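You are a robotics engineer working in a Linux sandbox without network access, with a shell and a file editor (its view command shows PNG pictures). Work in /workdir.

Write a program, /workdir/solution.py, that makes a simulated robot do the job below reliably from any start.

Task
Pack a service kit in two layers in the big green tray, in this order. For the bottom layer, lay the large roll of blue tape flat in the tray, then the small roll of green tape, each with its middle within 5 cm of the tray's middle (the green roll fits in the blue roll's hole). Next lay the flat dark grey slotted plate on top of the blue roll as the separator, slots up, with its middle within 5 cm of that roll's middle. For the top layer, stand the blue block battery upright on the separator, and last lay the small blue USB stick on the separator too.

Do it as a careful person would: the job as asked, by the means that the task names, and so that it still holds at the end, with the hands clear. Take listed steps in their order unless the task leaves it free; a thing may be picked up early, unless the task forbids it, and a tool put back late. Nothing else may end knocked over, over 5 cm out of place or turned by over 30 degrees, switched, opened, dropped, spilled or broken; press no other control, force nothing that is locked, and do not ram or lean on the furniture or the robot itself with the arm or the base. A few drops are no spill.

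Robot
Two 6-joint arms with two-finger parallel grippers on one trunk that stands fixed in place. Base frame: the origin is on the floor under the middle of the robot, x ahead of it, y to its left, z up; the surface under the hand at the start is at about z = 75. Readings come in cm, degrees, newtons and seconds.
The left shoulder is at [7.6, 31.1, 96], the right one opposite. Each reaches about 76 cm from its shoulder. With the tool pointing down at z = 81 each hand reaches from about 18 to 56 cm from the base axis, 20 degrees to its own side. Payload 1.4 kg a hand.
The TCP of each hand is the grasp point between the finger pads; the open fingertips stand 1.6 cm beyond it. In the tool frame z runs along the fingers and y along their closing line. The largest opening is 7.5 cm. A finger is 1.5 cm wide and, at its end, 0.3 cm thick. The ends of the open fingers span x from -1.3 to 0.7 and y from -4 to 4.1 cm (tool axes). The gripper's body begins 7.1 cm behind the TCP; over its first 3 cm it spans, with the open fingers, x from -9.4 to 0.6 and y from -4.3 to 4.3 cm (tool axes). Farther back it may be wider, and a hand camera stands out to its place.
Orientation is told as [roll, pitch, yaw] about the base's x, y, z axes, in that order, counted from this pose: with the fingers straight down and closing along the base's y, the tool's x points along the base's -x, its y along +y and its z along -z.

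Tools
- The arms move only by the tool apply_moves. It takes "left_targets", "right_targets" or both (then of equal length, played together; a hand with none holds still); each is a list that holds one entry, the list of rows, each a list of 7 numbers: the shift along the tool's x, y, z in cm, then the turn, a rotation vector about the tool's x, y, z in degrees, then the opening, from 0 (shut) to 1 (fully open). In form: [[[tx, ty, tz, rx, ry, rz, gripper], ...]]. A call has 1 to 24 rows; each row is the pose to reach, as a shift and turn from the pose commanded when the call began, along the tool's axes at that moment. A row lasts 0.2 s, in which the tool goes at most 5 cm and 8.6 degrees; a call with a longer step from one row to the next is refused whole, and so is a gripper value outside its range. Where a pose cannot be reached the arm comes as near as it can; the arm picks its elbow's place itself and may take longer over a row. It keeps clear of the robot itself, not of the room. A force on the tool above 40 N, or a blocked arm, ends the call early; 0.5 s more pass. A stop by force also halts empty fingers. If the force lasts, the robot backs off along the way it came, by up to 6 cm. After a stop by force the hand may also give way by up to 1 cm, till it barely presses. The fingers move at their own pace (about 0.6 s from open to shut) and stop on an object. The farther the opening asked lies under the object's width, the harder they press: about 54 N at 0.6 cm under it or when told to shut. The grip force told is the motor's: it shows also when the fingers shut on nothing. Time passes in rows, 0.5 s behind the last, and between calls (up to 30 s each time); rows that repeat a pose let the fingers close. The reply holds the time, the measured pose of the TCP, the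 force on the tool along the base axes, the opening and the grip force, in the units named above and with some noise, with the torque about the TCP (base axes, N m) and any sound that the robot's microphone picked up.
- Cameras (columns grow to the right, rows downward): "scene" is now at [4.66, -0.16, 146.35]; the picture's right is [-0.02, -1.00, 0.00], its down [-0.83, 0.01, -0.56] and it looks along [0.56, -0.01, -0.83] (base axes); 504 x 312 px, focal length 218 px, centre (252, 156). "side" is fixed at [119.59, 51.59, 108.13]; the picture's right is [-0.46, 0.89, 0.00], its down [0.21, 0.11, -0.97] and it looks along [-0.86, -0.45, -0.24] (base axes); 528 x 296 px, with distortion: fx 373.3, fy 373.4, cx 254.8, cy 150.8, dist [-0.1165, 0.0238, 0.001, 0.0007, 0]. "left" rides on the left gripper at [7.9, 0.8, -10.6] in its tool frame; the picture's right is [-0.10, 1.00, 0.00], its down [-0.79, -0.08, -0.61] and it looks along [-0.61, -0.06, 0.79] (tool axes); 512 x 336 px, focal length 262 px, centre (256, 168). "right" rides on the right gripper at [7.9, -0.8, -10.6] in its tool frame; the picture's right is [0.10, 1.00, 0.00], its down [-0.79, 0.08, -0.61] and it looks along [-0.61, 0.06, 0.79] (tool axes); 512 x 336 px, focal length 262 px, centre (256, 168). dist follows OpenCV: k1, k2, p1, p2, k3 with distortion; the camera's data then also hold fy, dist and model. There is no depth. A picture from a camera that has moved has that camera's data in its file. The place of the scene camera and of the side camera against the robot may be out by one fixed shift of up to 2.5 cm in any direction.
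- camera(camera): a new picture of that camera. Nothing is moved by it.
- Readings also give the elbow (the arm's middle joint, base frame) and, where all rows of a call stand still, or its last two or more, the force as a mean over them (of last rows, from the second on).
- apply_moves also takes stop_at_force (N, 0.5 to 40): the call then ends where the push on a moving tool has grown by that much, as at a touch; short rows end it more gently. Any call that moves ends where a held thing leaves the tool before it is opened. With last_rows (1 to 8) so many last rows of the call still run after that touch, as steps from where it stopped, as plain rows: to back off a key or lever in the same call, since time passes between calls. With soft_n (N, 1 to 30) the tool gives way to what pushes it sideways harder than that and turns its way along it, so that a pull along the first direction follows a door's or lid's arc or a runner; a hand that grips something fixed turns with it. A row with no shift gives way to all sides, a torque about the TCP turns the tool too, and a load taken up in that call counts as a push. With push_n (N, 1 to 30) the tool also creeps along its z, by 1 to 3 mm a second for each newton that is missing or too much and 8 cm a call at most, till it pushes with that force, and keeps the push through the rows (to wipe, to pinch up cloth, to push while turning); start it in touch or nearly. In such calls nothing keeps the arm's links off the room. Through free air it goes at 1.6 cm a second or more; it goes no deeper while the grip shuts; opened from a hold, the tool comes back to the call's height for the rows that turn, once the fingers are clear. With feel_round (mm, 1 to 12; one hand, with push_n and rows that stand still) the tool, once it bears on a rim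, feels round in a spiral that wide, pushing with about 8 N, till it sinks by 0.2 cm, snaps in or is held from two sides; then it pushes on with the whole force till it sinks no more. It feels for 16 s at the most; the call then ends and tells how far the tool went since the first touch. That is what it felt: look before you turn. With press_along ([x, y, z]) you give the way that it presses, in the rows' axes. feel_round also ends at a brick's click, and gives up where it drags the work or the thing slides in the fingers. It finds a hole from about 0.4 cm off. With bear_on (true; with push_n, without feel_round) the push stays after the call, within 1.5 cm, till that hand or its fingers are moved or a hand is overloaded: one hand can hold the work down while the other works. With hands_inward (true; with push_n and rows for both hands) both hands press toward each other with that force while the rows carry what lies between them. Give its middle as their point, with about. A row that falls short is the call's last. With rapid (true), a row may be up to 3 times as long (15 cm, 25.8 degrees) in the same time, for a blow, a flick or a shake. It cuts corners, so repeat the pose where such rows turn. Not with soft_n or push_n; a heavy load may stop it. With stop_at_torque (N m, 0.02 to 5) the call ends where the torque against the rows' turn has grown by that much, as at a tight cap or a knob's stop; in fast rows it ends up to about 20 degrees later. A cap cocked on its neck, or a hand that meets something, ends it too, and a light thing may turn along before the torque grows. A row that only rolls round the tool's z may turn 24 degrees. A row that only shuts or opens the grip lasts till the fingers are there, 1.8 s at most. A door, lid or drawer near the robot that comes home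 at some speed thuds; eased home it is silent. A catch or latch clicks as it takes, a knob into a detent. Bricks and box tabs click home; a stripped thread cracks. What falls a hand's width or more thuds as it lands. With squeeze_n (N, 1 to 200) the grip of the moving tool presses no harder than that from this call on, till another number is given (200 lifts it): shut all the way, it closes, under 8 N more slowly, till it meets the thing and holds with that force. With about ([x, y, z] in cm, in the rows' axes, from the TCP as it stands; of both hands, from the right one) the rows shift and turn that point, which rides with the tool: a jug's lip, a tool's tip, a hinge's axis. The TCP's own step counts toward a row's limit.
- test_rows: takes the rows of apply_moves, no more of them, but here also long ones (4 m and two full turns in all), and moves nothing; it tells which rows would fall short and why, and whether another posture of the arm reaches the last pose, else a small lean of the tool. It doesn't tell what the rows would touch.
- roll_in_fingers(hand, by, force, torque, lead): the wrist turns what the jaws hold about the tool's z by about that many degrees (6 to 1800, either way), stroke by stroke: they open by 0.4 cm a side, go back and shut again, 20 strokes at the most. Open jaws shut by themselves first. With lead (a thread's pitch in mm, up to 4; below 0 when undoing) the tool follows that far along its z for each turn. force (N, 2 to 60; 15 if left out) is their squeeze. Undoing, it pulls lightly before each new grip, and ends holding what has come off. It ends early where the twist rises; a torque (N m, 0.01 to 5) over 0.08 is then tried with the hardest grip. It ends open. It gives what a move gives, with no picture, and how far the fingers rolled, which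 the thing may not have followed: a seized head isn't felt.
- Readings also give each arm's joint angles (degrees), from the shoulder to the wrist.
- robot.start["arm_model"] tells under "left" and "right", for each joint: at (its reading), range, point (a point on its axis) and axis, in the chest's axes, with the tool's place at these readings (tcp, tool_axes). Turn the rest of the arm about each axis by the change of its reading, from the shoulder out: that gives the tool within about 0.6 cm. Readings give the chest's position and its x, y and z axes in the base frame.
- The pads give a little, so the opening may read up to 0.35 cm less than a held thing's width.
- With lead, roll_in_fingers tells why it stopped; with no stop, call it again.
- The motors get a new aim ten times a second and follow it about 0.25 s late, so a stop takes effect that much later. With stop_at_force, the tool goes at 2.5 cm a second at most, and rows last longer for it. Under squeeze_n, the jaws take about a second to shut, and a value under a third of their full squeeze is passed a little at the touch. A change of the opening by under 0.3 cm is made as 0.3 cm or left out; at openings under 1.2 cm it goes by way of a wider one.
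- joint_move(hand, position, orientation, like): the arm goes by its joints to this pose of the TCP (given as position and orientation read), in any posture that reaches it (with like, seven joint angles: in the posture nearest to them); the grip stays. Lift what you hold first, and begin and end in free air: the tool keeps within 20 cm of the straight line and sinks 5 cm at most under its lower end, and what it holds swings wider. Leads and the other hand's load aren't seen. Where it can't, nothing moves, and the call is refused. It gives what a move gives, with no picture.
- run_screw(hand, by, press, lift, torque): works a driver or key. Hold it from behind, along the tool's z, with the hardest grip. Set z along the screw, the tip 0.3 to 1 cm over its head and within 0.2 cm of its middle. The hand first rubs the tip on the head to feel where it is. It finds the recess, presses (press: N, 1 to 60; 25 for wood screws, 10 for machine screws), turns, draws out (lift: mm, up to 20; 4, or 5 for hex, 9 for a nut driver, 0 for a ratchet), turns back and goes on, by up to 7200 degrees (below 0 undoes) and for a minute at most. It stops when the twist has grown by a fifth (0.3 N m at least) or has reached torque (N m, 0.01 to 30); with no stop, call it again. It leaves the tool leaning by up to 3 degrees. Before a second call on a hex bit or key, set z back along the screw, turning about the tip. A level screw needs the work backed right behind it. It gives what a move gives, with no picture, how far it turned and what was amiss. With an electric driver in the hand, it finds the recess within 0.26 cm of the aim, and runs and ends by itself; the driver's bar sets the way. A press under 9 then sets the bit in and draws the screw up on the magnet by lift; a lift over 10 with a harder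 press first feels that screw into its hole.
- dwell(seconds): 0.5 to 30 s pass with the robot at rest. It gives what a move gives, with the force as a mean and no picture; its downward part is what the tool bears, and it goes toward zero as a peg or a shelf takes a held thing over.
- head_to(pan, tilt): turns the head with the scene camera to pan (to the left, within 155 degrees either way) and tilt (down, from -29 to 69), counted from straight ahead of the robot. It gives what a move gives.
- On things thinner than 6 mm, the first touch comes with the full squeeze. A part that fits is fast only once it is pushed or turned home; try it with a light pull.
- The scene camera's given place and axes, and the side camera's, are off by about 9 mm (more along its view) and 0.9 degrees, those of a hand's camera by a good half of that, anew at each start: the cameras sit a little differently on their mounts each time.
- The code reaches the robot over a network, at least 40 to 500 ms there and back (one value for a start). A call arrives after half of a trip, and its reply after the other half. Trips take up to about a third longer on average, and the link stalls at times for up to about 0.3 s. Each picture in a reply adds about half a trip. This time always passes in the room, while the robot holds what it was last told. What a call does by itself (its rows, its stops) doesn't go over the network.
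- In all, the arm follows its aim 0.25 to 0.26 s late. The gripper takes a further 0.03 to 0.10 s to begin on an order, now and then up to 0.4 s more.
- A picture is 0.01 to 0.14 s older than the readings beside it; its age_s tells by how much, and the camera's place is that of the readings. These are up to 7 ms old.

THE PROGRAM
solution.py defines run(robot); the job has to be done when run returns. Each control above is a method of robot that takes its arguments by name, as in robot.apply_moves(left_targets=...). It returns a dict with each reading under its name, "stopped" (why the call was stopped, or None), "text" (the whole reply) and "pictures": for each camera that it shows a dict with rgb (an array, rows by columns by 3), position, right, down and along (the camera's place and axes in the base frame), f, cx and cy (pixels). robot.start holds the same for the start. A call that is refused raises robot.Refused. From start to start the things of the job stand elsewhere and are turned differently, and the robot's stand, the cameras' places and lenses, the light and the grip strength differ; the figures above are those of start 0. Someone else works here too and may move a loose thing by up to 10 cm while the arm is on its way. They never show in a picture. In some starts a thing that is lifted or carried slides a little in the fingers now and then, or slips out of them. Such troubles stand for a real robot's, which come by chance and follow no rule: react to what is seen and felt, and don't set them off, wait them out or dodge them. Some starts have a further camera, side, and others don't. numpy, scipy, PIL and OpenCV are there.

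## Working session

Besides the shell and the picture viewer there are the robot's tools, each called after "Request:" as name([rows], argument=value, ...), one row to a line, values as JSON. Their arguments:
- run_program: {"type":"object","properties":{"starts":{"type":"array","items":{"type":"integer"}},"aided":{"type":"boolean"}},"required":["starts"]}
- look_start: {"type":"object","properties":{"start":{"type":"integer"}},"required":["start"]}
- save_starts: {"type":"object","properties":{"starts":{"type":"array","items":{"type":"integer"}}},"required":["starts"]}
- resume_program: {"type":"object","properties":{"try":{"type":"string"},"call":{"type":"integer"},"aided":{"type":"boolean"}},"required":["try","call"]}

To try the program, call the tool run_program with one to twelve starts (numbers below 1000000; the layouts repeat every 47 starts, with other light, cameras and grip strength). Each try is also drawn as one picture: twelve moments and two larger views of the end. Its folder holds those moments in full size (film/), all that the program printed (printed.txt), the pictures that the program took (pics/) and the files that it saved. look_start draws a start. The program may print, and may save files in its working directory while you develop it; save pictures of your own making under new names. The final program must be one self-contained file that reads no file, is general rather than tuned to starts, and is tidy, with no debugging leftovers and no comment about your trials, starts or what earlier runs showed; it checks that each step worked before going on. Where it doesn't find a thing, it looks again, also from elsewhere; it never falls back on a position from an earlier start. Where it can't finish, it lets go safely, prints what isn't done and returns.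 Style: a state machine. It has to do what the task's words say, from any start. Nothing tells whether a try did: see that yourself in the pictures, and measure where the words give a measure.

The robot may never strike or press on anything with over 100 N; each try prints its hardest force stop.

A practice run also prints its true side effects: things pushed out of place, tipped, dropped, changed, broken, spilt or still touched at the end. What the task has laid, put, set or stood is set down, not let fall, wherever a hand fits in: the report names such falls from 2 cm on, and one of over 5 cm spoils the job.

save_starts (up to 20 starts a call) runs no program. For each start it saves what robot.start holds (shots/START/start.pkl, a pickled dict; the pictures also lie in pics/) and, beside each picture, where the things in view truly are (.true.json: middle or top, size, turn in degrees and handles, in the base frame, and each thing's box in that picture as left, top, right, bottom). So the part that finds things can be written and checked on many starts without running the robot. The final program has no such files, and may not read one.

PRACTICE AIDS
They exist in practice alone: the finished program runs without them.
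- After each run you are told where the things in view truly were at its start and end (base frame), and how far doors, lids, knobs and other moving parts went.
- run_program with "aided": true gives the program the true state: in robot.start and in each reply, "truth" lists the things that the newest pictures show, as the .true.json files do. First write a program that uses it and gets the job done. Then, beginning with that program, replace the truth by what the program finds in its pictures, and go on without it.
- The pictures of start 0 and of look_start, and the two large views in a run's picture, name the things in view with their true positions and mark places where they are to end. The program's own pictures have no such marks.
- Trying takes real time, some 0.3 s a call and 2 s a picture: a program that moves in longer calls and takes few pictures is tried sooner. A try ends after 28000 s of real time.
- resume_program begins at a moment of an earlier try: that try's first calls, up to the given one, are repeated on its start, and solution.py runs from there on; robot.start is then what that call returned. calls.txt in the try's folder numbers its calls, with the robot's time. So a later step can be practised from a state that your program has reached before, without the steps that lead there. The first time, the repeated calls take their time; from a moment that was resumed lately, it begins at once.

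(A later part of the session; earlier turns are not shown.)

Request:
run_program(starts=[207,193,205,204,157,146,237,238,239,240,254,241], aided=true)

```text
start 207: the program ran to its end; ended at 533 s after 354 calls; force stops 0; side effects: none; picture: runs/025_start207/film.png
truly, at the start (base frame, cm): masking tape middle [56.5, 42.2, 76.2], turned -84.0 degrees; pass crate top [57.2, 10.0, 75.4], turned -12.0 degrees; insulating tape middle [39.1, 46.5, 75.9], turned -36.0 degrees; memory tray middle [41.1, -31.3, 75.5], turned 132.0 degrees; block battery middle [54.7, -12.5, 77.4], turned -174.0 degrees; usb stick middle [71.3, -13.5, 75.4], turned 134.0 degrees; pass tray middle [57.2, 10.0, 78.5], turned -12.0 degrees; bench brush middle [65.0, -33.0, 76.7], turned -90.0 degrees
truly, at the end (base frame, cm): masking tape middle [55.3, 8.5, 76.6], turned -145.0 degrees; pass crate top [57.2, 10.0, 75.4], turned -12.0 degrees; insulating tape middle [55.1, 8.8, 76.3], turned -92.0 degrees; memory tray middle [55.6, 8.0, 78.4], turned -131.0 degrees; block battery middle [55.6, 11.0, 81.3], turned -131.0 degrees; usb stick middle [56.2, 4.8, 79.4], turned 133.0 degrees
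1x blue roll, grasp: it is no longer where it was | 1x slotted plate, grasp: it is no longer where it was

start 193: the program ran to its end; ended at 509 s after 302 calls; force stops 0; side effects: none; picture: runs/025_start193/film.png
truly, at the start (base frame, cm): masking tape middle [57.9, 39.9, 76.2], turned -128.0 degrees; pass crate top [51.4, 10.5, 75.4], turned 178.0 degrees; insulating tape middle [37.9, 35.0, 75.9], turned 84.0 degrees; memory tray middle [41.4, -31.6, 75.5], turned 176.0 degrees; block battery middle [55.0, -28.3, 77.4], turned -157.0 degrees; usb stick middle [73.6, -16.6, 75.4], turned -21.0 degrees; pass tray middle [51.4, 10.5, 78.5], turned 178.0 degrees
truly, at the end (base frame, cm): masking tape middle [49.6, 9.0, 76.6], turned -159.0 degrees; pass crate top [51.4, 10.5, 75.4], turned 178.0 degrees; insulating tape middle [49.6, 9.4, 76.3], turned 48.0 degrees; memory tray middle [49.6, 8.8, 78.4], turned -122.0 degrees; block battery middle [52.0, 9.4, 81.3], turned -122.0 degrees; usb stick middle [49.1, 6.6, 79.4], turned -55.0 degrees
truly, parts that move: parts scale tare button slides from 0 (shut) to 2 (open) mm: -0 at the start, -0 to -0 on the way, -0 at the end

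start 205: the program ran to its end; ended at 432 s after 295 calls; force stops 0; side effects: none; picture: runs/025_start205/film.png
truly, at the start (base frame, cm): masking tape middle [58.3, 40.0, 76.2], turned 126.0 degrees; pass crate top [52.2, 8.3, 75.4], turned -177.0 degrees; insulating tape middle [41.6, 34.1, 75.9], turned -119.0 degrees; memory tray middle [37.4, -37.0, 75.5], turned 152.0 degrees; block battery middle [51.3, -18.5, 77.4], turned 130.0 degrees; usb stick middle [67.9, -19.7, 75.4], turned -47.0 degrees; pass tray middle [52.2, 8.3, 78.5], turned -177.0 degrees; bench brush middle [60.0, -38.0, 76.7], turned -90.0 degrees
truly, at the end (base frame, cm): masking tape middle [50.3, 6.9, 76.6], turned 101.0 degrees; pass crate top [52.2, 8.3, 75.4], turned -177.0 degrees; insulating tape middle [50.3, 7.2, 76.3], turned -145.0 degrees; memory tray middle [50.0, 6.9, 78.4], turned -119.0 degrees; block battery middle [53.4, 8.9, 81.3], turned 154.0 degrees; usb stick middle [46.8, 7.8, 79.4], turned -51.0 degrees; bench brush middle [60.0, -38.0, 76.7], turned -90.0 degrees; lot book middle [60.5, -52.0, 75.3], turned -90.0 degrees
truly, parts that move: parts scale tare button slides from 0 (shut) to 2 (open) mm: -0 at the start, -0 to -0 on the way, -0 at the end
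1x blue roll, grasp: it is no longer where it was | 1x USB stick, verify: it is not seen to lie as it should

start 204: the program ran to its end; ended at 503 s after 298 calls; force stops 0; side effects: none; picture: runs/025_start204/film.png
truly, at the start (base frame, cm): masking tape middle [63.5, 31.4, 76.2], turned -71.0 degrees; pass crate top [43.5, 5.9, 75.4], turned -1.0 degrees; insulating tape middle [30.6, 37.5, 75.9], turned 9.0 degrees; memory tray middle [40.7, -36.7, 75.5], turned 136.0 degrees; block battery middle [51.3, -18.2, 77.4], turned -140.0 degrees; usb stick middle [66.2, -13.2, 75.4], turned -179.0 degrees; pass tray middle [43.5, 5.9, 78.5], turned -1.0 degrees
truly, at the end (base frame, cm): masking tape middle [43.2, 3.8, 76.6], turned -131.0 degrees; pass crate top [43.5, 5.9, 75.4], turned -1.0 degrees; insulating tape middle [43.2, 4.2, 76.3], turned -52.0 degrees; memory tray middle [44.1, 3.7, 78.4], turned -117.0 degrees; block battery middle [43.9, 7.3, 81.3], turned -117.0 degrees; usb stick middle [40.8, 1.2, 79.4], turned 175.0 degrees; bench brush middle [60.0, -38.0, 76.7], turned -90.0 degrees; lot book middle [60.5, -52.0, 75.3], turned -90.0 degrees
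truly, parts that move: parts scale tare button slides from 0 (shut) to 2 (open) mm: -0 at the start, -0 to -0 on the way, -0 at the end
1x USB stick, verify: it is not seen to lie as it should

start 157: the program ran to its end; ended at 584 s after 330 calls; force stops 0; side effects: none; picture: runs/025_start157/film.png
truly, at the start (base frame, cm): masking tape middle [63.5, 31.4, 76.2], turned -71.0 degrees; pass crate top [43.5, 5.9, 75.4], turned -1.0 degrees; insulating tape middle [30.6, 37.5, 75.9], turned 9.0 degrees; memory tray middle [40.7, -36.7, 75.5], turned 136.0 degrees; block battery middle [51.3, -18.2, 77.4], turned -140.0 degrees; usb stick middle [66.2, -13.2, 75.4], turned -179.0 degrees; pass tray middle [43.5, 5.9, 78.5], turned -1.0 degrees; bench brush middle [60.0, -38.0, 76.7], turned -90.0 degrees
truly, at the end (base frame, cm): masking tape middle [40.7, 5.0, 76.6], turned -100.0 degrees; pass crate top [41.4, 6.8, 75.4], turned -3.0 degrees; insulating tape middle [40.8, 5.4, 76.3], turned -40.0 degrees; memory tray middle [41.6, 5.0, 78.4], turned -120.0 degrees; block battery middle [41.7, 8.6, 81.3], turned -119.0 degrees; usb stick middle [70.4, -7.1, 75.4], turned -171.0 degrees; pass tray middle [41.4, 6.8, 78.5], turned -3.0 degrees; bench brush middle [60.0, -38.0, 76.7], turned -90.0 degrees; flux cleaner wick pot middle [79.0, -25.0, 79.9], turned 180.0 degrees; ink pad middle [77.0, -42.0, 75.8], turned -90.0 degrees; lot book middle [60.5, -52.0, 75.3], turned -90.0 degrees
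truly, parts that move: parts scale tare button slides from 0 (shut) to 2 (open) mm: -0 at the start, -0 to -0 on the way, -0 at the end
1x blue roll, carry: stopped in row  (left hand): the held thing left the tool; the commanded | 1x USB stick, tug: it is no longer where it was | 14x USB stick, plan: there is no way to get at it | 5x USB stick, survey: the right arm does not reach there | 1x USB stick, finish: the right arm does not reach there | 1x Not done: the USB stick is not packed.

start 146: the program ran to its end; ended at 420 s after 295 calls; force stops 0; side effects: none; picture: runs/025_start146/film.png
truly, at the start (base frame, cm): masking tape middle [57.9, 39.9, 76.2], turned -128.0 degrees; pass crate top [51.4, 10.5, 75.4], turned 178.0 degrees; insulating tape middle [37.9, 35.0, 75.9], turned 84.0 degrees; memory tray middle [41.4, -31.6, 75.5], turned 176.0 degrees; block battery middle [55.0, -28.3, 77.4], turned -157.0 degrees; usb stick middle [73.6, -16.6, 75.4], turned -21.0 degrees; pass tray middle [51.4, 10.5, 78.5], turned 178.0 degrees
truly, at the end (base frame, cm): masking tape middle [50.4, 8.7, 76.6], turned -162.0 degrees; pass crate top [51.4, 10.5, 75.4], turned 178.0 degrees; insulating tape middle [50.3, 9.1, 76.3], turned 54.0 degrees; memory tray middle [50.4, 8.4, 78.4], turned -129.0 degrees; block battery middle [50.2, 11.1, 81.3], turned -129.0 degrees; usb stick middle [51.0, 5.0, 79.4], turned 98.0 degrees

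start 237: the program ran to its end; ended at 665 s after 378 calls; force stops 0; side effects: none; picture: runs/025_start237/film.png
truly, at the start (base frame, cm): masking tape middle [71.8, 30.5, 76.2], turned -115.0 degrees; pass crate top [48.1, 3.7, 75.4], turned -8.0 degrees; insulating tape middle [43.3, 33.9, 75.9], turned 29.0 degrees; memory tray middle [42.8, -23.3, 75.5], turned 88.0 degrees; block battery middle [56.7, -35.1, 77.4], turned 127.0 degrees; usb stick middle [73.7, -20.7, 75.4], turned 179.0 degrees; pass tray middle [48.1, 3.7, 78.5], turned -8.0 degrees; bench brush middle [65.0, -38.0, 76.7], turned -90.0 degrees
truly, at the end (base frame, cm): masking tape middle [46.1, 1.9, 76.6], turned -147.0 degrees; pass crate top [48.1, 3.7, 75.4], turned -8.0 degrees; insulating tape middle [46.2, 2.3, 76.3], turned -12.0 degrees; memory tray middle [46.5, 1.8, 78.4], turned 53.0 degrees; block battery middle [49.8, 3.4, 81.3], turned -126.0 degrees; usb stick middle [46.2, -2.7, 79.4], turned 164.0 degrees
truly, parts that move: parts scale tare button slides from 0 (shut) to 2 (open) mm: -0 at the start, -0 to -0 on the way, -0 at the end
1x blue roll, grasp: it is no longer where it was | 4x blue roll, tug: the left arm does not follow its aim | 1x USB stick, verify: it is not seen to lie as it should

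start 238: the program ran to its end; ended at 487 s after 283 calls; force stops 0; side effects: none; picture: runs/025_start238/film.png
truly, at the start (base frame, cm): masking tape middle [63.8, 45.2, 76.2], turned -76.0 degrees; pass crate top [50.1, 4.7, 75.4], turned 12.0 degrees; insulating tape middle [43.4, 34.0, 75.9], turned 26.0 degrees; memory tray middle [39.9, -37.8, 75.5], turned -157.0 degrees; block battery middle [54.1, -35.0, 77.4], turned -93.0 degrees; usb stick middle [75.4, -32.1, 75.4], turned 87.0 degrees; pass tray middle [50.1, 4.7, 78.5], turned 12.0 degrees; bench brush middle [65.0, -38.0, 76.7], turned -90.0 degrees
truly, at the end (base frame, cm): masking tape middle [49.1, 3.2, 76.6], turned -121.0 degrees; pass crate top [50.1, 4.7, 75.4], turned 12.0 degrees; insulating tape middle [49.1, 3.6, 76.3], turned -13.0 degrees; memory tray middle [49.9, 3.0, 78.4], turned -160.0 degrees; block battery middle [52.7, 6.0, 81.3], turned -67.0 degrees; usb stick middle [49.0, 3.2, 79.4], turned 131.0 degrees
truly, parts that move: parts scale tare button slides from 0 (shut) to 2 (open) mm: -0 at the start, -0 to -0 on the way, -0 at the end

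start 239: the program ran to its end; ended at 518 s after 309 calls; force stops 1, the hardest at 40 N; side effects: none; picture: runs/025_start239/film.png
truly, at the start (base frame, cm): masking tape middle [60.9, 39.4, 76.2], turned 88.0 degrees; pass crate top [51.0, 12.0, 75.4], turned 178.0 degrees; insulating tape middle [44.9, 48.3, 75.9], turned 2.0 degrees; memory tray middle [43.7, -30.4, 75.5], turned 163.0 degrees; block battery middle [63.8, -9.7, 77.4], turned -34.0 degrees; usb stick middle [74.5, -9.9, 75.4], turned 98.0 degrees; pass tray middle [51.0, 12.0, 78.5], turned 178.0 degrees
truly, at the end (base frame, cm): masking tape middle [49.2, 10.3, 76.6], turned 56.0 degrees; pass crate top [51.0, 12.0, 75.4], turned 178.0 degrees; insulating tape middle [49.0, 10.1, 76.3], turned -45.0 degrees; memory tray middle [49.9, 10.0, 78.4], turned -121.0 degrees; block battery middle [49.8, 13.3, 81.3], turned -28.0 degrees; usb stick middle [45.6, 11.5, 79.4], turned 124.0 degrees; bench brush middle [60.0, -33.0, 76.7], turned -90.0 degrees; lot book middle [60.5, -47.0, 75.3], turned -90.0 degrees
truly, parts that move: parts scale tare button slides from 0 (shut) to 2 (open) mm: -0 at the start, -0 to -0 on the way, -0 at the end
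1x USB stick, tug: stopped in row  (right hand): the force on the tool passed its limit at  N | 1x USB stick, verify: it is not seen to lie as it should

start 240: the program ran to its end; ended at 405 s after 292 calls; force stops 0; side effects: none; picture: runs/025_start240/film.png
truly, at the start (base frame, cm): masking tape middle [57.9, 39.9, 76.2], turned -128.0 degrees; pass crate top [51.4, 10.5, 75.4], turned 178.0 degrees; insulating tape middle [37.9, 35.0, 75.9], turned 84.0 degrees; memory tray middle [41.4, -31.6, 75.5], turned 176.0 degrees; block battery middle [55.0, -28.3, 77.4], turned -157.0 degrees; usb stick middle [73.6, -16.6, 75.4], turned -21.0 degrees; pass tray middle [51.4, 10.5, 78.5], turned 178.0 degrees
truly, at the end (base frame, cm): masking tape middle [49.6, 9.0, 76.6], turned -161.0 degrees; pass crate top [51.4, 10.5, 75.4], turned 178.0 degrees; insulating tape middle [49.5, 9.4, 76.3], turned 49.0 degrees; memory tray middle [49.6, 8.6, 78.4], turned -122.0 degrees; block battery middle [51.9, 9.3, 81.3], turned -122.0 degrees; usb stick middle [46.0, 7.9, 79.4], turned -10.0 degrees
truly, parts that move: parts scale tare button slides from 0 (shut) to 2 (open) mm: -0 at the start, -0 to -0 on the way, -0 at the end

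start 254: the program ran to its end; ended at 577 s after 329 calls; force stops 0; side effects: none; picture: runs/025_start254/film.png
truly, at the start (base frame, cm): masking tape middle [56.5, 42.2, 76.2], turned -84.0 degrees; pass crate top [57.2, 10.0, 75.4], turned -12.0 degrees; insulating tape middle [39.1, 46.5, 75.9], turned -36.0 degrees; memory tray middle [41.1, -31.3, 75.5], turned 132.0 degrees; block battery middle [54.7, -12.5, 77.4], turned -174.0 degrees; usb stick middle [71.3, -13.5, 75.4], turned 134.0 degrees; pass tray middle [57.2, 10.0, 78.5], turned -12.0 degrees
truly, at the end (base frame, cm): masking tape middle [55.2, 8.5, 76.6], turned -140.0 degrees; pass crate top [57.2, 10.0, 75.4], turned -12.0 degrees; insulating tape middle [55.2, 9.0, 76.3], turned -94.0 degrees; memory tray middle [55.8, 7.9, 78.4], turned -131.0 degrees; block battery middle [56.5, 11.8, 81.3], turned -132.0 degrees; usb stick middle [54.2, 7.1, 79.4], turned 110.0 degrees
truly, parts that move: parts scale tare button slides from 0 (shut) to 2 (open) mm: -0 at the start, -0 to -0 on the way, -0 at the end
1x USB stick, grasp: the fingers did not get hold of it

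start 241: the program ran to its end; ended at 565 s after 314 calls; force stops 0; side effects: none; picture: runs/025_start241/film.png
truly, at the start (base frame, cm): masking tape middle [56.3, 32.7, 76.2], turned -84.0 degrees; pass crate top [37.0, 5.0, 75.4], turned -90.0 degrees; insulating tape middle [35.0, 31.2, 75.9], turned 114.0 degrees; memory tray middle [38.6, -32.2, 75.5], turned -130.0 degrees; block battery middle [54.6, -12.8, 77.4], turned 103.0 degrees; usb stick middle [67.9, -16.3, 75.4], turned 87.0 degrees; pass tray middle [37.0, 5.0, 78.5], turned -90.0 degrees; bench brush middle [55.0, -38.0, 76.7], turned -90.0 degrees
truly, at the end (base frame, cm): masking tape middle [36.4, 6.9, 76.6], turned -129.0 degrees; pass crate top [35.9, 6.9, 75.4], turned -92.0 degrees; insulating tape middle [36.0, 6.8, 76.3], turned 69.0 degrees; memory tray middle [36.8, 6.4, 78.4], turned -137.0 degrees; block battery middle [37.9, 10.1, 81.3], turned 139.0 degrees; usb stick middle [38.2, 4.1, 79.4], turned 154.0 degrees; bench brush middle [55.0, -38.0, 76.7], turned -90.0 degrees; lot book middle [55.5, -52.0, 75.3], turned -90.0 degrees; pass tray middle [35.9, 6.9, 78.5], turned -92.0 degrees
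```

```bash
cd /workdir && cat lg.sh; grep -n "USB\|tug\|plan\|cal\b\|cal " runs/025_start157/log.txt | sed -n 1,200p | cut -c1-230 | tail -120
```

```text
#!/bin/bash
# lg.sh run start from-pattern [to-pattern]
sed -n "/$3/,/${4:-^NEVER}/p" runs/$1_start$2/log.txt | grep -v "measure head.*True\|grip 7.50" | sed 's/  */ /g' | cut -c1-210
133:[222]   measure hand USB stick True 0.93/1.0/0.95/0 [ 66.22 -13.79  75.45] yaw 178 tilt 0 ERR [ 0.02 -0.59  0.05] yaw -3 truetilt 0
134:[222] PLAN USB stick
135:[222]   tug cost 6.08 [ 66.01 -12.55  76.55] [-0.  -5.5  0. ] lean 45.00 [10.66 73.65 46.32 21.11 74.8  18.37]
136:[222] TUG USB stick
137:[226]   confirm USB stick False none [ 66.22 -13.79  75.45] yaw 178 tilt 0 ERR [-4.18 -6.69  0.05] yaw -11 truetilt 0
138:[226] PRINT USB stick, tug: it is no longer where it was
139:[226] RECOVER USB stick
140:[226] SURVEY USB stick
143:[229] INSPECT USB stick
145:[233]   measure hand USB stick True 0.93/1.0/0.94/1 [70.22 -8.21 75.45] yaw -172 tilt 0 ERR [-0.18 -1.11  0.05] yaw -1 truetilt 0
146:[236]   measure hand USB stick True 0.93/1.0/0.96/0 [70.28 -7.83 75.45] yaw -173 tilt 0 ERR [-0.12 -0.73  0.05] yaw -2 truetilt 0
147:[236] PLAN USB stick
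148:[236]   tug cost 4.47 [54.08 -9.79 81.64] [-2.68  1.34  0.  ] lean 25.00 [22.7  55.62 61.5  44.49 98.48 24.41]
149:[236] MAKE_ROOM USB stick
153:[258] SURVEY USB stick
156:[261] INSPECT USB stick
158:[265]   measure hand USB stick True 1.00/1.0/0.94/0 [71.16 -7.22 75.45] yaw -174 tilt 0 ERR [ 0.76 -0.12  0.05] yaw -3 truetilt 0
159:[265] PLAN USB stick
160:[265] PRINT USB stick, plan: there is no way to get at it
161:[265] RECOVER USB stick
162:[265] SURVEY USB stick
165:[267] INSPECT USB stick
166:[270]   measure hand USB stick True 0.93/1.0/0.90/0 [70.61 -7.59 75.45] yaw -173 tilt 0 ERR [ 0.21 -0.49  0.05] yaw -2 truetilt 0
167:[270] PLAN USB stick
168:[270] PRINT USB stick, plan: there is no way to get at it
169:[270] RECOVER USB stick
170:[270] SURVEY USB stick
173:[272] INSPECT USB stick
174:[275]   measure hand USB stick True 0.93/1.0/0.87/0 [70.25 -7.81 75.45] yaw -173 tilt 0 ERR [-0.15 -0.71  0.05] yaw -2 truetilt 0
175:[275] PLAN USB stick
176:[275] PRINT USB stick, plan: there is no way to get at it
177:[275] RECOVER USB stick
178:[275] SURVEY USB stick
181:[277] INSPECT USB stick
182:[280]   measure hand USB stick True 0.93/1.0/0.96/0 [70.97 -7.57 75.45] yaw -173 tilt 0 ERR [ 0.57 -0.47  0.05] yaw -2 truetilt 0
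183:[280] PLAN USB stick
184:[280] PRINT USB stick, plan: there is no way to get at it
185:[280] RECOVER USB stick
186:[280] SURVEY USB stick
189:[282] INSPECT USB stick
190:[285]   measure hand USB stick True 0.93/1.0/0.95/0 [70.84 -7.67 75.45] yaw -174 tilt 0 ERR [ 0.44 -0.57  0.05] yaw -3 truetilt 0
191:[285] PLAN USB stick
192:[285] PRINT USB stick, plan: there is no way to get at it
193:[285] RECOVER USB stick
194:[285] SURVEY USB stick
197:[287] INSPECT USB stick
198:[290]   measure hand USB stick True 0.93/1.0/0.92/0 [70.67 -7.83 75.45] yaw -173 tilt 0 ERR [ 0.27 -0.73  0.05] yaw -2 truetilt 0
199:[290] PLAN USB stick
200:[290] PRINT USB stick, plan: there is no way to get at it
201:[290] RECOVER USB stick
202:[290] SURVEY USB stick
205:[292] INSPECT USB stick
206:[295]   measure hand USB stick True 1.00/1.0/0.93/0 [71.54 -7.5  75.45] yaw -173 tilt 0 ERR [ 1.14 -0.4   0.05] yaw -2 truetilt 0
207:[295] PLAN USB stick
208:[295] PRINT USB stick, plan: there is no way to get at it
209:[295] RECOVER USB stick
210:[295] SURVEY USB stick
213:[297] INSPECT USB stick
214:[300]   measure hand USB stick True 1.00/1.0/0.93/0 [71.76 -7.51 75.45] yaw -174 tilt 0 ERR [ 1.36 -0.41  0.05] yaw -3 truetilt 0
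215:[300] PLAN USB stick
216:[300] PRINT USB stick, plan: there is no way to get at it
217:[300] RECOVER USB stick
218:[300] SURVEY USB stick
221:[302] INSPECT USB stick
222:[305]   measure hand USB stick True 0.93/1.0/0.90/0 [70.69 -7.99 75.45] yaw -174 tilt 0 ERR [ 0.29 -0.89  0.05] yaw -3 truetilt 0
223:[305] PLAN USB stick
224:[305] PRINT USB stick, plan: there is no way to get at it
225:[305] RECOVER USB stick
226:[305] SURVEY USB stick
229:[307] INSPECT USB stick
230:[310]   measure hand USB stick True 1.00/1.0/0.86/0 [71.89 -7.56 75.45] yaw -174 tilt 0 ERR [ 1.49 -0.46  0.05] yaw -3 truetilt 0
231:[310] PLAN USB stick
232:[310] PRINT USB stick, plan: there is no way to get at it
233:[310] RECOVER USB stick
234:[310] SURVEY USB stick
237:[312] INSPECT USB stick
238:[315]   measure hand USB stick True 1.00/1.0/0.88/0 [71.85 -7.55 75.45] yaw -174 tilt 0 ERR [ 1.45 -0.45  0.05] yaw -3 truetilt 0
239:[315] PLAN USB stick
240:[315] PRINT USB stick, plan: there is no way to get at it
241:[315] RECOVER USB stick
242:[315] SURVEY USB stick
245:[317] INSPECT USB stick
246:[320]   measure hand USB stick True 0.93/1.0/0.95/0 [70.82 -7.99 75.45] yaw -173 tilt 0 ERR [ 0.42 -0.89  0.05] yaw -2 truetilt 0
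247:[320] PLAN USB stick
248:[320] PRINT USB stick, plan: there is no way to get at it
249:[320] RECOVER USB stick
250:[320] SURVEY USB stick
253:[322] INSPECT USB stick
254:[325]   measure hand USB stick True 1.00/1.0/0.80/0 [72.09 -7.58 75.45] yaw -174 tilt 0 ERR [ 1.69 -0.48  0.05] yaw -3 truetilt 0
255:[325] PLAN USB stick
256:[325] PRINT USB stick, plan: there is no way to get at it
257:[325] RECOVER USB stick
258:[325] SURVEY USB stick
261:[327] INSPECT USB stick
262:[330]   measure hand USB stick True 1.00/1.0/0.90/0 [71.98 -7.5  75.45] yaw -174 tilt 0 ERR [ 1.58 -0.4   0.05] yaw -3 truetilt 0
263:[330] PLAN USB stick
264:[330] PRINT USB stick, plan: there is no way to get at it
265:[330] RECOVER USB stick
266:[330] SURVEY USB stick
267:[330] PRINT USB stick, survey: the right arm does not reach there
268:[330] RECOVER USB stick
269:[330] SURVEY USB stick
270:[330] PRINT USB stick, survey: the right arm does not reach there
271:[330] RECOVER USB stick
272:[330] SURVEY USB stick
273:[330] PRINT USB stick, survey: the right arm does not reach there
274:[330] RECOVER USB stick
275:[330] SURVEY USB stick
276:[330] PRINT USB stick, survey: the right arm does not reach there
277:[330] RECOVER USB stick
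278:[330] SURVEY USB stick
279:[330] PRINT USB stick, survey: the right arm does not reach there
280:[330] RECOVER USB stick
281:[330] SURVEY USB stick
282:[330] FINISH USB stick
283:[330] PRINT USB stick, finish: the right arm does not reach there
284:[330] PRINT Not done: the USB stick is not packed.
285:[330] cal [ 0.    0.15  0.19  3.45  0.58  1.57 -0.24]
286:[330] cal [-0.04 -0.03 -0.2  -6.78  2.57 -2.97 -1.46]
292:[330] final USB stick [71.98 -7.5  75.45] yaw -174 tilt 0 ERR [ 1.58 -0.4   0.05] yaw -3 truetilt 0
```

```bash
cd /workdir && cat t43.py; cat t14.py; python3 t43.py 025_start157 2>&1 | tail -40; grep -n "cal \[" runs/025_*/log.txt runs/02[1-4]_start157/log.txt | cut -c1-150
```

```text
import sys
from devlib import *
from devlib import _calib,_mount,_read
class Multi:
    step=1.2
    def __init__(s,parts,origin): s.parts=[(sh,inverse(origin)@T) for sh,T in parts]
    def edges(s,eye,fine):
        out=[]
        for sh,T in s.parts:
            E=sh.edges(apply(inverse(T),eye[None])[0],fine).copy(); E[:,:3]=apply(T,E[:,:3]); E[:,3:6]=E[:,3:6]@T[:3,:3].T; E[:,6:9]=E[:,6:9]@T[:3,:3].T; out.append(E)
        return np.vstack(out)
def truepose(e,n):
    t=e['truth'][n]; T=shift(*t['centre'])@turn(Z,t['yaw']); T[2,3]=t['foot_top_z'][0]+SHAPE[n].half[2]; return T
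if __name__=='__main__':
  d=sys.argv[1]; rec=pickle.load(open(f'runs/{d}/rec.pkl','rb')); M=_calib(rec[0][2]['pictures']['right'],'right'); print('mount',difference(_mount('right'),M))
  ims=[];labs=[];done=set()
  for e in items(d,kind='rest'):
    if e['name'] in('blue roll','green roll') or e['n'] in done: continue
    done.add(e['n'])
    v=e['view']; cam0=v.camera.copy(); r=rec[e['n']-1][2]; T=_read(r,'right'); q=joints_for('right',T)[0]
    o=truepose(e,e['name']); sh=Multi([(SHAPE[n],truepose(e,n)) for n in {e['name'],'green tray'}],o)
    p=e['bench'].search(copy(v),e['thing'],e['guesses'][0],e['radius'],LENIENT)
    if p is None: continue
    best=None
    v.doubt=np.diag([2,2,2,.7,.7,.7])**2; v.effect=np.eye(6); v.pivot=o[:3,3]
    ray=unit(o[:3,3]-cam0[:3,3])
    for a in (0,.5,1):
        dl=(o-p)[:3,3]; v.camera=shift(*(dl-a*(dl@ray)*ray))@cam0
        f=fit(v,sh,o,np.zeros(6))
        if not best or f.support>best.support: best=f
    tool=best.camera@inverse(M)
    print(e['n'],e['name'][:5],f'{best.support:.2f}','q',q.round(),'off',(joints_for('right',tool)[0]-q).round(1),'true-belief',difference(cam0@inverse(M),tool).round(1),'true-read',difference(T,tool).round(1))
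    v.camera=best.camera; ims.append(overlay(v,[(sh,o)],1.0)); labs.append(e['tag'])
  mont(ims[10:19],'v/a.png',3,1.0,labs[10:19])
import sys
exec(open('devlib.py').read())
def scene(s,upto):
    d=pickle.load(open(f'shots/{s}/start.pkl','rb')); tr=truth(s)
    class R:
        start=d
        def head_to(s,**k): pass
        def camera(s,camera): return d
    j=Job(R()); b=j.bench
    for t in [b.tray]+b.kit: t.pose=[p for n,p in tr.items() if NAMES[n] is t.shape][0]
    b.note_clutter(j.head.view())
    for t in b.kit[:upto]:
        p,c=b.places(t); t.pose=p[np.broadcast_to(c,len(p)).argmin()]; t.packed=True
    return j,b,b.kit[upto],j.arms[1]
def desc(b,a,t,T,op):
    P=apply(T,a.outline(op)); return f'lean {180-tilt(T):.0f} q{a.joints(T)[0][[2,4,5]].round()} room {b.distance(P,t).min():.1f} clut {b.in_clutter(P).sum()}'
if __name__=='__main__':
  for s in map(int,sys.argv[2:]):
    j,b,t,a=scene(s,int(sys.argv[1])); t0=time.time(); m=plan_move(b,a,t); t1=time.time(); k=cheapest(*(plan_tug(b,a,t,w) for w in circle(12))) if not m or m.cost>4.5 else None
    print(s,f'{t1-t0:.1f}s/{time.time()-t1:.1f}s', m and f'MOVE {m.cost:.1f} {"" if m.base else "RELAY "}w{m.grip.width:.1f} sk{length(difference(m.grip.approach,m.grip.hold)[:3]):.0f} '+desc(b,a,t,t.pose@m.grip.approach,m.grip.opening), k and f'TUG {k.cost:.1f} {k.drag[:2,3].round(1)} '+desc(b,a,t,k.start,0.) or '')
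mount [ 0.06 -0.29 -0.23 -0.15  0.38  1.21]
130 slott 1.00 q [-11.   2. 108.  59.  90.   1.] off [ 0.1 -4.6  3.9 -4.1 -0.3 -5.4] true-belief [-1.8 -4.6  5.5 -0.1 -0.3  0.4] true-read [-1.8 -4.6  5.5 -0.1 -0.3  0.4]
134 slott 0.99 q [-11.  31. 110.  32.  98.  37.] off [ 0.1 -3.8  5.3 -6.4 -0.6 -5.8] true-belief [ 0.3  0.6  5.6 -0.   0.3 -0.1] true-read [-1.2 -3.9  5.9 -0.1 -0.1  0.4]
172 slott 0.98 q [41. 28. 69. 73. 89. -0.] off [ 2.  -2.6  3.8 -5.4  0.5 -3.6] true-belief [-0.4 -0.4  4.   0.3  0.1 -0.3] true-read [ 1.9 -4.   5.4 -0.   1.2  0.1]
177 batte 0.38 q [-7. 31. 79. 39. 89.  2.] off [ 28.3 -59.   61.7  -2.2  16.9  20.1] true-belief [ -1.6   1.5   1.1 -25.9  11.5  -0.8] true-read [ -4.   -2.7   2.6 -26.3  11.3  -0.1]
180 batte 0.77 q [12. 44. 63. 67. 89.  1.] off [ 1.  -3.6  4.6 -4.4  0.5 -3.7] true-belief [-0.2  1.2  2.4  0.3 -0.   0.6] true-read [-0.2 -3.5  4.5  0.1  0.3  0.6]
184 batte 0.99 q [ 12.  40.  84.  37.  79. -21.] off [ 1.  -3.4  5.5 -6.7  0.2 -4.8] true-belief [-0.2 -0.7  4.   0.4  0.1  0.2] true-read [-0.7 -5.8  5.3  0.4  0.5  0.5]
192 slott 0.94 q [ 41.  53.  56.  51.  81. -15.] off [ 1.4 -2.5  4.7 -6.2  0.9 -4.5] true-belief [-0.7 -0.2  3.7  0.5 -0.2 -0.2] true-read [ 1.3 -5.   5.2  0.2  1.1  0.3]
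199 slott 0.94 q [ 43.  53.  61.  47.  82. -13.] off [ 1.4 -2.3  4.6 -6.3  0.9 -4.4] true-belief [-0.2 -0.   3.8  0.3 -0.3 -0.1] true-read [ 1.4 -5.   5.2  0.2  1.1  0.2]
217 slott 0.97 q [43. 38. 64. 64. 88.  0.] off [ 1.9 -1.9  3.1 -5.2  0.9 -3.8] true-belief [-0.1  0.5  3.8  0.1 -0.1  0.1] true-read [ 1.4 -4.3  5.3  0.1  1.4  0.1]
222 USB s 0.92 q [14. 38. 72. 44. 88.  1.] off [ 1.9 -6.4  9.1 -7.3  2.3 -3.2] true-belief [-0.9 -0.6  2.3 -0.8  0.1  0.7] true-read [-2.2 -5.4  3.7 -0.9  0.5  1.1]
233 USB s 0.72 q [  3.  45.  59.  57.  69. -35.] off [ 2.1 -8.  12.1 -9.8  2.8 -1.6] true-belief [-0.8 -1.   1.  -0.4  0.8  0.7] true-read [-2.8 -6.4  2.5 -0.6  0.9  1. ]
236 USB s 0.75 q [  3.  46.  56.  56.  65. -37.] off [ 1.7 -8.2 11.6 -8.8  2.8 -2.8] true-belief [-1.3 -0.8  1.1 -0.3  0.4  0.9] true-read [-3.2 -6.6  2.9 -0.6  0.6  1.4]
265 USB s 0.92 q [18. 50. 51. 53. 88.  2.] off [ 1.8 -5.   6.4 -4.4  2.3 -3.6] true-belief [-1.7  1.2  1.8 -0.1  0.2  0.6] true-read [-2.5 -4.1  4.  -0.5  0.6  1.5]
270 USB s 0.95 q [ 10.  37.  73.  42.  76. -17.] off [ 1.4 -4.7  5.3 -4.5  1.9 -4.1] true-belief [-1.3  0.6  2.  -0.1 -0.   0.6] true-read [-2.7 -5.4  3.9 -0.2  0.3  1.5]
275 USB s 0.89 q [  3.  49.  51.  58.  65. -37.] off [ 1.5 -5.4  6.8 -5.4  2.3 -4.1] true-belief [-1.3  0.4  1.9  0.5  0.3  0.9] true-read [-3.2 -5.9  4.   0.1  0.5  1.5]
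280 USB s 0.93 q [  9.  35.  77.  41.  75. -17.] off [ 1.4 -5.   5.5 -4.6  1.9 -4. ] true-belief [-1.1  0.6  1.9 -0.2 -0.   0.6] true-read [-2.6 -5.6  3.9 -0.3  0.4  1.5]
285 USB s 0.94 q [ 10.  37.  74.  42.  75. -17.] off [ 1.4 -5.   5.7 -4.7  1.9 -4.2] true-belief [-1.1  0.7  2.  -0.2 -0.1  0.7] true-read [-2.7 -5.6  4.  -0.3  0.3  1.5]
290 USB s 0.92 q [  9.  36.  74.  42.  75. -17.] off [ 1.4 -4.8  5.4 -4.6  1.9 -4.1] true-belief [-0.9  0.8  2.2 -0.1 -0.   0.7] true-read [-2.7 -5.6  3.9 -0.2  0.3  1.5]
295 USB s 0.89 q [17. 32. 81. 37. 87.  2.] off [ 2.7 -4.   3.6 -2.9  3.3 -2.6] true-belief [-1.5  1.5  1.5 -0.5  0.4  0.8] true-read [-2.9 -4.5  3.3 -0.6  1.   1.6]
300 USB s 0.90 q [17. 34. 78. 39. 87.  2.] off [ 1.7 -3.9  4.5 -4.3  1.7 -4. ] true-belief [-1.   1.5  2.4 -0.1 -0.   0.6] true-read [-2.2 -4.8  4.2 -0.3  0.6  1.3]
305 USB s 0.93 q [  9.  39.  69.  46.  75. -17.] off [ 1.3 -4.7  5.5 -4.7  1.7 -4.3] true-belief [-0.6  1.5  2.5  0.  -0.1  1. ] true-read [-2.6 -5.5  4.1 -0.1  0.3  1.4]
310 USB s 0.87 q [17. 32. 80. 39. 87.  1.] off [ 1.7 -3.7  4.1 -4.1  1.8 -3.9] true-belief [-0.8  1.9  2.6 -0.1 -0.   0.7] true-read [-2.2 -4.8  4.1 -0.2  0.6  1.2]
315 USB s 0.88 q [17. 36. 74. 41. 87.  1.] off [ 2.  -4.   4.4 -4.   2.4 -3.5] true-belief [-1.1  2.2  2.4 -0.2  0.1  0.9] true-read [-2.5 -4.7  3.9 -0.3  0.7  1.3]
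320 USB s 0.95 q [  9.  41.  66.  48.  74. -17.] off [ 1.3 -5.   5.8 -4.8  1.9 -4.2] true-belief [-0.6  2.1  2.6  0.1 -0.1  1.3] true-read [-2.7 -5.5  4.  -0.2  0.3  1.5]
325 USB s 0.88 q [17. 33. 78. 40. 87.  1.] off [ 1.7 -4.1  4.7 -4.4  1.7 -4. ] true-belief [-0.8  2.5  3.  -0.1 -0.2  0.9] true-read [-2.1 -4.8  4.3 -0.3  0.5  1.3]
330 USB s 0.91 q [17. 35. 73. 43. 86.  2.] off [ 1.8 -4.1  4.5 -4.1  2.1 -3.8] true-belief [-1.1  2.8  2.8 -0.1 -0.1  1.1] true-read [-2.4 -4.8  4.1 -0.3  0.6  1.3]
runs/025_start146/log.txt:156:[295] cal [-0.01  0.1   0.01 -1.18 -2.19  1.68 -0.24]
runs/025_start146/log.txt:157:[295] cal [-0.02  0.13  0.25  3.96 -0.16 -0.29 -0.03]
runs/025_start157/log.txt:285:[330] cal [ 0.    0.15  0.19  3.45  0.58  1.57 -0.24]
runs/025_start157/log.txt:286:[330] cal [-0.04 -0.03 -0.2  -6.78  2.57 -2.97 -1.46]
runs/025_start193/log.txt:166:[302] cal [-0.01  0.1   0.02 -1.22 -2.18  1.4  -0.27]
runs/025_start193/log.txt:167:[302] cal [-0.    0.11  0.16  4.32 -0.05 -0.07  0.1 ]
runs/025_start204/log.txt:159:[298] cal [ 0.    0.13  0.22  3.5   0.52  0.93 -0.3 ]
runs/025_start204/log.txt:160:[298] cal [-0.06 -0.01 -0.18 -3.97  0.27 -5.29 -0.31]
runs/025_start205/log.txt:168:[295] cal [-0.01  0.07  0.05 -0.41 -1.55  0.51 -0.56]
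runs/025_start205/log.txt:169:[295] cal [-0.01  0.24  0.23  1.42 -1.24  5.29 -0.32]
runs/025_start207/log.txt:192:[354] cal [-0.    0.03 -0.04 -1.03  1.47  0.98 -0.18]
runs/025_start207/log.txt:193:[354] cal [-0.01  0.25  0.32  5.17  0.22  2.69 -0.07]
runs/025_start237/log.txt:223:[378] cal [-0.01  0.17  0.06  2.08  2.01 -0.95 -0.1 ]
runs/025_start237/log.txt:224:[378] cal [ 0.    0.05  0.04 -0.02  0.24 -0.89 -0.5 ]
runs/025_start238/log.txt:152:[283] cal [-0.    0.14  0.07  0.52  0.98  0.25 -0.16]
runs/025_start238/log.txt:153:[283] cal [ 0.02  0.11  0.07  0.87 -0.73  2.22  0.07]
runs/025_start239/log.txt:173:[309] cal [ 0.01 -0.02 -0.02 -0.96  0.95 -0.81 -0.26]
runs/025_start239/log.txt:174:[309] cal [-0.04  0.1   0.15  2.65 -0.87 -4.86 -0.38]
runs/025_start240/log.txt:156:[292] cal [ 0.    0.12  0.   -1.18 -2.26  1.72 -0.26]
runs/025_start240/log.txt:157:[292] cal [ 0.    0.1   0.18  4.05 -0.43 -0.99 -0.11]
runs/025_start241/log.txt:175:[314] cal [ 0.    0.07 -0.01 -0.83  1.1   0.78 -0.19]
runs/025_start241/log.txt:176:[314] cal [-0.    0.07 -0.03 -2.27  0.22  0.04 -0.18]
runs/025_start254/log.txt:171:[329] cal [ 0.    0.   -0.04 -0.72  1.08  0.67 -0.14]
runs/025_start254/log.txt:172:[329] cal [ 0.06  0.15 -0.15  5.23  0.47  2.16 -0.13]
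runs/023_start157/log.txt:193:[320] cal [ 0.    0.15  0.19  3.35  0.71  1.64 -0.25]
runs/023_start157/log.txt:194:[320] cal [-0.02  0.   -0.23 -3.94  0.03 -5.58 -0.27]
```

```bash
cd /workdir && for s in 205 204 237 239; do echo "== $s"; ./lg.sh 025 $s "PLAN USB" | grep -v "final\|SURVEY\|INSPECT\|RECOVER" | head -70; done
```

```text
== 205
[222] PLAN USB stick
[222] plan right cost 3.14 lean 40.00 w 5.80 open 7.50 skew 0.00 q [ 5.68 69.95 48.2 25.82 68.35 -35.33] [44.36 47.09 84.56 6.23 94.35 -1.45] place [-0.27 2.85 0.95]
[222] GRASP USB stick
[226] confirm USB stick True 1.00/1.0/0.94/0 [ 68.03 -19.9 75.45] yaw -47 tilt 0 ERR [ 0.13 -0.2 0.05] yaw -0 truetilt 0
[228] settle [-0.08 -0.02 0.01]
[232] settle [-0.01 -0.04 0.03]
[243] touch [ 0.78 -0.89 0.34 0.11 0.05 -0.2 ]
[244] grip 0.00 5.66
[244] CARRY USB stick
[247] SET_DOWN USB stick
[249] heldfit 1.00/0.9/0.78/0 d [-0.54 1.02 -0.13 0.26 0.12 -0.3 ] [47.89 8.26 82.63] yaw -50 tilt 1 ERR [0.29 0.26 0.23] yaw -0 truetilt 4
[249] measure hand slotted plate True 0.96/0.7/0.61/0 [50.13 7.17 78.4 ] yaw 62 tilt 0 ERR [0.13 0.27 0. ] yaw 180 truetilt 0
[251] settle [-0.09 -0. 0.1 ]
[253] heldfit 1.00/0.9/0.87/0 d [ 0.06 0.51 0.01 0.11 0.08 -0.06] [47.69 8.38 80.38] yaw -51 tilt 0 ERR [ 0.39 0.38 -0.12] yaw -1 truetilt 3
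[253] measure hand slotted plate True 0.96/0.7/0.59/0 [50.12 7.38 78.4 ] yaw 61 tilt 0 ERR [0.12 0.48 0. ] yaw 179 truetilt 0
[257] settle [0.01 0.01 0.17]
[265] touch [ 1.05 -1.21 0.06 0.33 0.38 -0.02]
[276] grip 7.26 7.27
[277] VERIFY USB stick
[282] measure hand slotted plate True 0.92/0.9/0.85/0 [50.2 7.24 78.4 ] yaw 61 tilt 0 ERR [0.2 0.34 0. ] yaw 180 truetilt 0
[282] measure hand battery False none [53.63 9.04 81.3 ]
[282] measure hand USB stick True 1.00/1.0/0.92/0 [47. 8.06 79.35] yaw -51 tilt 0 ERR [ 0.2 0.26 -0.05] yaw -0 truetilt 0
[282] PRINT USB stick, verify: it is not seen to lie as it should
[288] measure hand battery True 1.00/1.0/0.93/0 [53.23 8.84 81.3 ] yaw 156 tilt 0 ERR [-0.17 -0.06 0. ] yaw 2 truetilt 0
[293] measure hand USB stick True 1.00/1.0/0.96/1 [46.5 7.62 79.35] yaw -50 tilt 0 ERR [-0.3 -0.18 -0.05] yaw 1 truetilt 0
[295] FINISH USB stick
[295] cal [-0.01 0.07 0.05 -0.41 -1.55 0.51 -0.56]
[295] cal [-0.01 0.24 0.23 1.42 -1.24 5.29 -0.32]
[295] cpu 44.62
== 204
[208] PLAN USB stick
[208] tug cost 5.57 [ 66. -12.26 76.55] [-0. -5.5 0. ] lean 45.00 [10.98 73.97 45.71 21.32 75.18 18.81]
[208] TUG USB stick
[212] confirm USB stick True 0.93/1.0/0.84/0 [ 65.55 -13.05 75.45] yaw 178 tilt 0 ERR [-0.65 0.15 0.05] yaw -3 truetilt 0
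[217] settle [ 0.06 -0.02 0.34]
[232] touch [ 0.85 -1.21 0.15 0.19 0.09 -0.14]
[240] measure hand USB stick True 0.93/1.0/0.86/0 [ 65.43 -17.73 75.45] yaw -173 tilt 0 ERR [-0.57 -0.73 0.05] yaw -1 truetilt 0
[240] PLAN USB stick
[240] plan right cost 2.88 lean 42.50 w 1.76 open 4.36 skew 0.00 q [11.41 67.37 57.21 17.56 92.04 6.44] [ 46.72 40.22 97.32 18.64 121.96 48.3 ] place [-2.77 0.65 0.95]
[240] GRASP USB stick
[244] confirm USB stick True 0.90/1.0/0.87/0 [ 66.23 -16.62 75.45] yaw -174 tilt 0 ERR [0.23 0.38 0.05] yaw -2 truetilt 0
[246] settle [ 0.06 -0. 0.09]
[247] settle [ 0.09 0.02 -0.16]
[254] touch [ 0.17 -0.64 -0.14 0.23 0.08 -0.01]
[255] grip 0.00 1.68
[255] CARRY USB stick
[258] SET_DOWN USB stick
[260] heldfit 1.00/0.3/0.72/0 d [ 0.3 2.71 0.81 0.06 -0.03 -0.15] [41.95 1.29 82.47] yaw 174 tilt 3 ERR [1.05 0.49 0.17] yaw -2 truetilt 1
[260] measure hand slotted plate True 0.94/0.5/0.45/3 [44. 3.74 78.4 ] yaw 61 tilt 0 ERR [0.1 0.24 0. ] yaw 178 truetilt 0
[261] settle [ 0.02 -0.09 -0.1 ]
[263] heldfit 1.00/0.2/0.75/0 d [ 0.12 0.94 0. 0.09 -0.01 -0.02] [42.15 1.71 80.61] yaw 174 tilt 1 ERR [1.15 0.11 0.01] yaw -0 truetilt 3
[263] measure hand slotted plate True 0.90/0.6/0.50/1 [44.03 3.68 78.4 ] yaw 62 tilt 0 ERR [0.13 0.18 0. ] yaw 179 truetilt 0
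[267] settle [ 0.03 -0. 0.01]
[274] touch [-0.3 -0.53 0.01 0.17 0.1 0.1 ]
[284] grip 3.26 3.27
[285] VERIFY USB stick
[290] measure hand slotted plate True 0.96/0.8/0.80/2 [43.99 3.61 78.4 ] yaw 63 tilt 0 ERR [-0.11 -0.09 0. ] yaw -180 truetilt 0
[290] measure hand battery True 0.97/1.0/0.91/0 [43.84 7.27 81.3 ] yaw 64 tilt 0 ERR [-0.06 -0.03 0. ] yaw -179 truetilt 0
[290] measure hand USB stick True 1.00/1.0/0.93/0 [40.68 1.23 79.35] yaw 174 tilt 0 ERR [-0.12 0.03 -0.05] yaw -1 truetilt 0
[290] PRINT USB stick, verify: it is not seen to lie as it should
[296] measure hand USB stick True 1.00/1.0/0.88/0 [40.8 1.31 79.35] yaw 175 tilt 0 ERR [-0. 0.11 -0.05] yaw -0 truetilt 0
[298] FINISH USB stick
[298] cal [ 0. 0.13 0.22 3.5 0.52 0.93 -0.3 ]
[298] cal [-0.06 -0.01 -0.18 -3.97 0.27 -5.29 -0.31]
[298] cpu 45.61
== 237
[316] PLAN USB stick
[316] plan right cost 7.20 lean 47.50 w 1.76 open 5.53 skew 12.00 q [ 7.03 81.54 30.64 20.39 86.51 -2.12] [ 44.29 40.78 97.93 12.3 128.99 49.58] place [-2.77 -2.85 0.95]
[316] GRASP USB stick
[320] confirm USB stick True 0.93/1.0/0.94/0 [ 73.43 -20.77 75.45] yaw 179 tilt 0 ERR [-0.27 -0.07 0.05] yaw -0 truetilt 0
[323] settle [-0.01 0.03 -0.15]
[327] settle [-0.12 0.05 -0.07]
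[336] touch [-0.04 -0.65 -0.17 0.16 -0. -0.16]
[337] grip 0.00 1.67
[337] CARRY USB stick
[340] SET_DOWN USB stick
[342] heldfit 1.00/0.2/0.74/0 d [ 0.37 1.54 0.11 0.22 -0.06 -0.06] [47.33 -2.17 82.59] yaw 165 tilt 2 ERR [0.13 0.43 0.19] yaw -1 truetilt 1
[342] measure hand slotted plate True 0.97/0.4/0.37/0 [46.42 2.22 78.4 ] yaw 51 tilt 0 ERR [0.02 0.52 0. ] yaw -1 truetilt 0
[344] settle [-0.06 -0.08 0.04]
[346] heldfit 1.00/0.2/0.77/0 d [ 0.35 0.99 -0.06 0.17 -0.05 0.01] [47.15 -1.69 80.51] yaw 164 tilt 1 ERR [0.25 0.31 0.11] yaw -0 truetilt 2
[346] measure hand slotted plate True 0.97/0.5/0.37/0 [46.44 2.2 78.4 ] yaw 51 tilt 0 ERR [0.04 0.5 0. ] yaw -1 truetilt 0
[347] settle [-0.05 0.02 -0.17]
[354] touch [ 0.63 -0.97 -0.27 0.26 0.18 0.2 ]
[365] grip 3.27 3.28
[366] VERIFY USB stick
[371] measure hand slotted plate True 0.98/0.9/0.80/0 [46.58 1.91 78.4 ] yaw 53 tilt 0 ERR [0.08 0.11 0. ] yaw -0 truetilt 0
[371] measure hand battery True 0.87/1.0/0.96/0 [49.98 3.43 81.3 ] yaw -135 tilt 0 ERR [0.18 0.03 0. ] yaw -9 truetilt 0
[371] measure hand USB stick True 1.00/1.0/0.90/0 [46.32 -2.53 79.35] yaw 164 tilt 0 ERR [ 0.12 0.17 -0.05] yaw -0 truetilt 0
[371] PRINT USB stick, verify: it is not seen to lie as it should
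[376] measure hand USB stick True 1.00/1.0/0.90/1 [46.1 -2.64 79.35] yaw 164 tilt 0 ERR [-0.1 0.06 -0.05] yaw 0 truetilt 0
[378] FINISH USB stick
[378] cal [-0.01 0.17 0.06 2.08 2.01 -0.95 -0.1 ]
[378] cal [ 0. 0.05 0.04 -0.02 0.24 -0.89 -0.5 ]
[378] cpu 70.53
== 239
[208] PLAN USB stick
[208] tug cost 6.28 [ 75.18 -10.48 76.35] [-4.76 -2.75 0. ] lean 55.00 [ 12.9 83.39 34.37 9.31 63.37 -76.84]
[208] TUG USB stick
[212] confirm USB stick True 1.00/1.0/0.96/0 [74.68 -9.83 75.45] yaw 96 tilt 0 ERR [0.18 0.07 0.05] yaw -2 truetilt 0
[214] settle [ 0.02 0.04 -0.26]
[216] STOP stopped in row 1 (right hand): the force on the tool passed its limit at 40 N (the readings are from after the stop); the commanded pose is now the measured one [26.28, 41.83, 100.11] [75.27, -10.49,
[216] PRINT USB stick, tug: stopped in row 1 (right hand): the force on the tool passed its limit at 40 N (the readings are from after the stop); the commanded pose is now the measured one
[224] measure hand USB stick True 1.00/1.0/0.95/0 [74.28 -9.87 75.45] yaw 97 tilt 0 ERR [-0.22 0.03 0.05] yaw 0 truetilt 0
[224] PLAN USB stick
[224] tug cost 7.69 [ 75.32 -10.39 76.45] [-4.76 -2.75 0. ] lean 50.00 [ 13.24 83.4 34.76 13.97 65.54 -108.81]
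[224] TUG USB stick
[228] confirm USB stick True 1.00/1.0/0.96/0 [74.69 -9.48 75.45] yaw 96 tilt 0 ERR [0.19 0.42 0.05] yaw -1 truetilt 0
[229] settle [ 0.02 -0.02 -0.12]
[241] touch [ 0.04 -3.72 0.13 0.58 0.05 -0.14]
[250] measure hand USB stick True 1.00/1.0/0.92/0 [ 70.7 -11.09 75.45] yaw 100 tilt 0 ERR [ 0.2 -0.09 0.05] yaw -0 truetilt 0
[250] PLAN USB stick
[250] plan right cost 4.30 lean 45.00 w 5.80 open 7.50 skew 0.00 q [17.51 74.13 43.66 14.42 95.74 9.44] [ 49.46 48. 85.79 -0.95 100.33 14.17] place [0.27 4.15 0.95]
[250] GRASP USB stick
[254] confirm USB stick True 1.00/1.0/0.98/0 [ 70.49 -10.75 75.45] yaw 98 tilt 0 ERR [-0.01 0.25 0.05] yaw -2 truetilt 0
[256] settle [0.04 0.2 0.2 ]
[258] settle [-0.19 -0.03 0.03]
[265] touch [ 0.36 -1.36 -0.01 0.3 0.11 -0.1 ]
[266] grip 0.00 5.66
[266] CARRY USB stick
[269] SET_DOWN USB stick
[271] heldfit 0.83/0.9/0.90/0 d [-0.59 0.48 0.43 0.09 0.23 -0.19] [46.89 12.65 83.58] yaw 125 tilt 0 ERR [0.09 0.75 0.08] yaw -2 truetilt 2
[271] measure hand slotted plate True 0.98/0.6/0.57/1 [49.78 10.33 78.4 ] yaw 57 tilt 0 ERR [-0.02 0.33 0. ] yaw 179 truetilt 0
[272] settle [-0.02 -0.04 -0.09]
[274] heldfit 0.82/0.9/0.82/0 d [-0.74 0.3 1.02 0.19 0.21 -0.05] [46.66 13.08 80.57] yaw 125 tilt 1 ERR [ 0.46 1.08 -0.13] yaw -1 truetilt 1
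[274] measure hand slotted plate True 0.90/0.8/0.58/1 [49.75 10.7 78.4 ] yaw 56 tilt 0 ERR [-0.05 0.7 0. ] yaw 178 truetilt 0
[275] settle [0.02 0.02 0.17]
[283] touch [ 1.21 -1.32 -0.18 0.29 0.35 -0.03]
[295] grip 7.26 7.28
[296] VERIFY USB stick
[301] measure hand slotted plate True 0.90/0.9/0.80/3 [49.82 10.31 78.4 ] yaw 59 tilt 0 ERR [-0.08 0.31 -0. ] yaw 180 truetilt 0
[301] measure hand battery True 0.98/1.0/0.87/0 [49.88 13.52 81.3 ] yaw -31 tilt 0 ERR [0.08 0.22 0. ] yaw -3 truetilt 0
[301] measure hand USB stick True 1.00/1.0/0.86/0 [45.81 11.7 79.35] yaw 123 tilt 0 ERR [ 0.21 0.2 -0.05] yaw -1 truetilt 0
[301] PRINT USB stick, verify: it is not seen to lie as it should
[307] measure hand USB stick True 1.00/1.0/0.91/0 [45.63 11.28 79.35] yaw 125 tilt 0 ERR [ 0.03 -0.22 -0.05] yaw 1 truetilt 0
[309] FINISH USB stick
[309] cal [ 0.01 -0.02 -0.02 -0.96 0.95 -0.81 -0.26]
[309] cal [-0.04 0.1 0.15 2.65 -0.87 -4.86 -0.38]
[309] cpu 46.79
```

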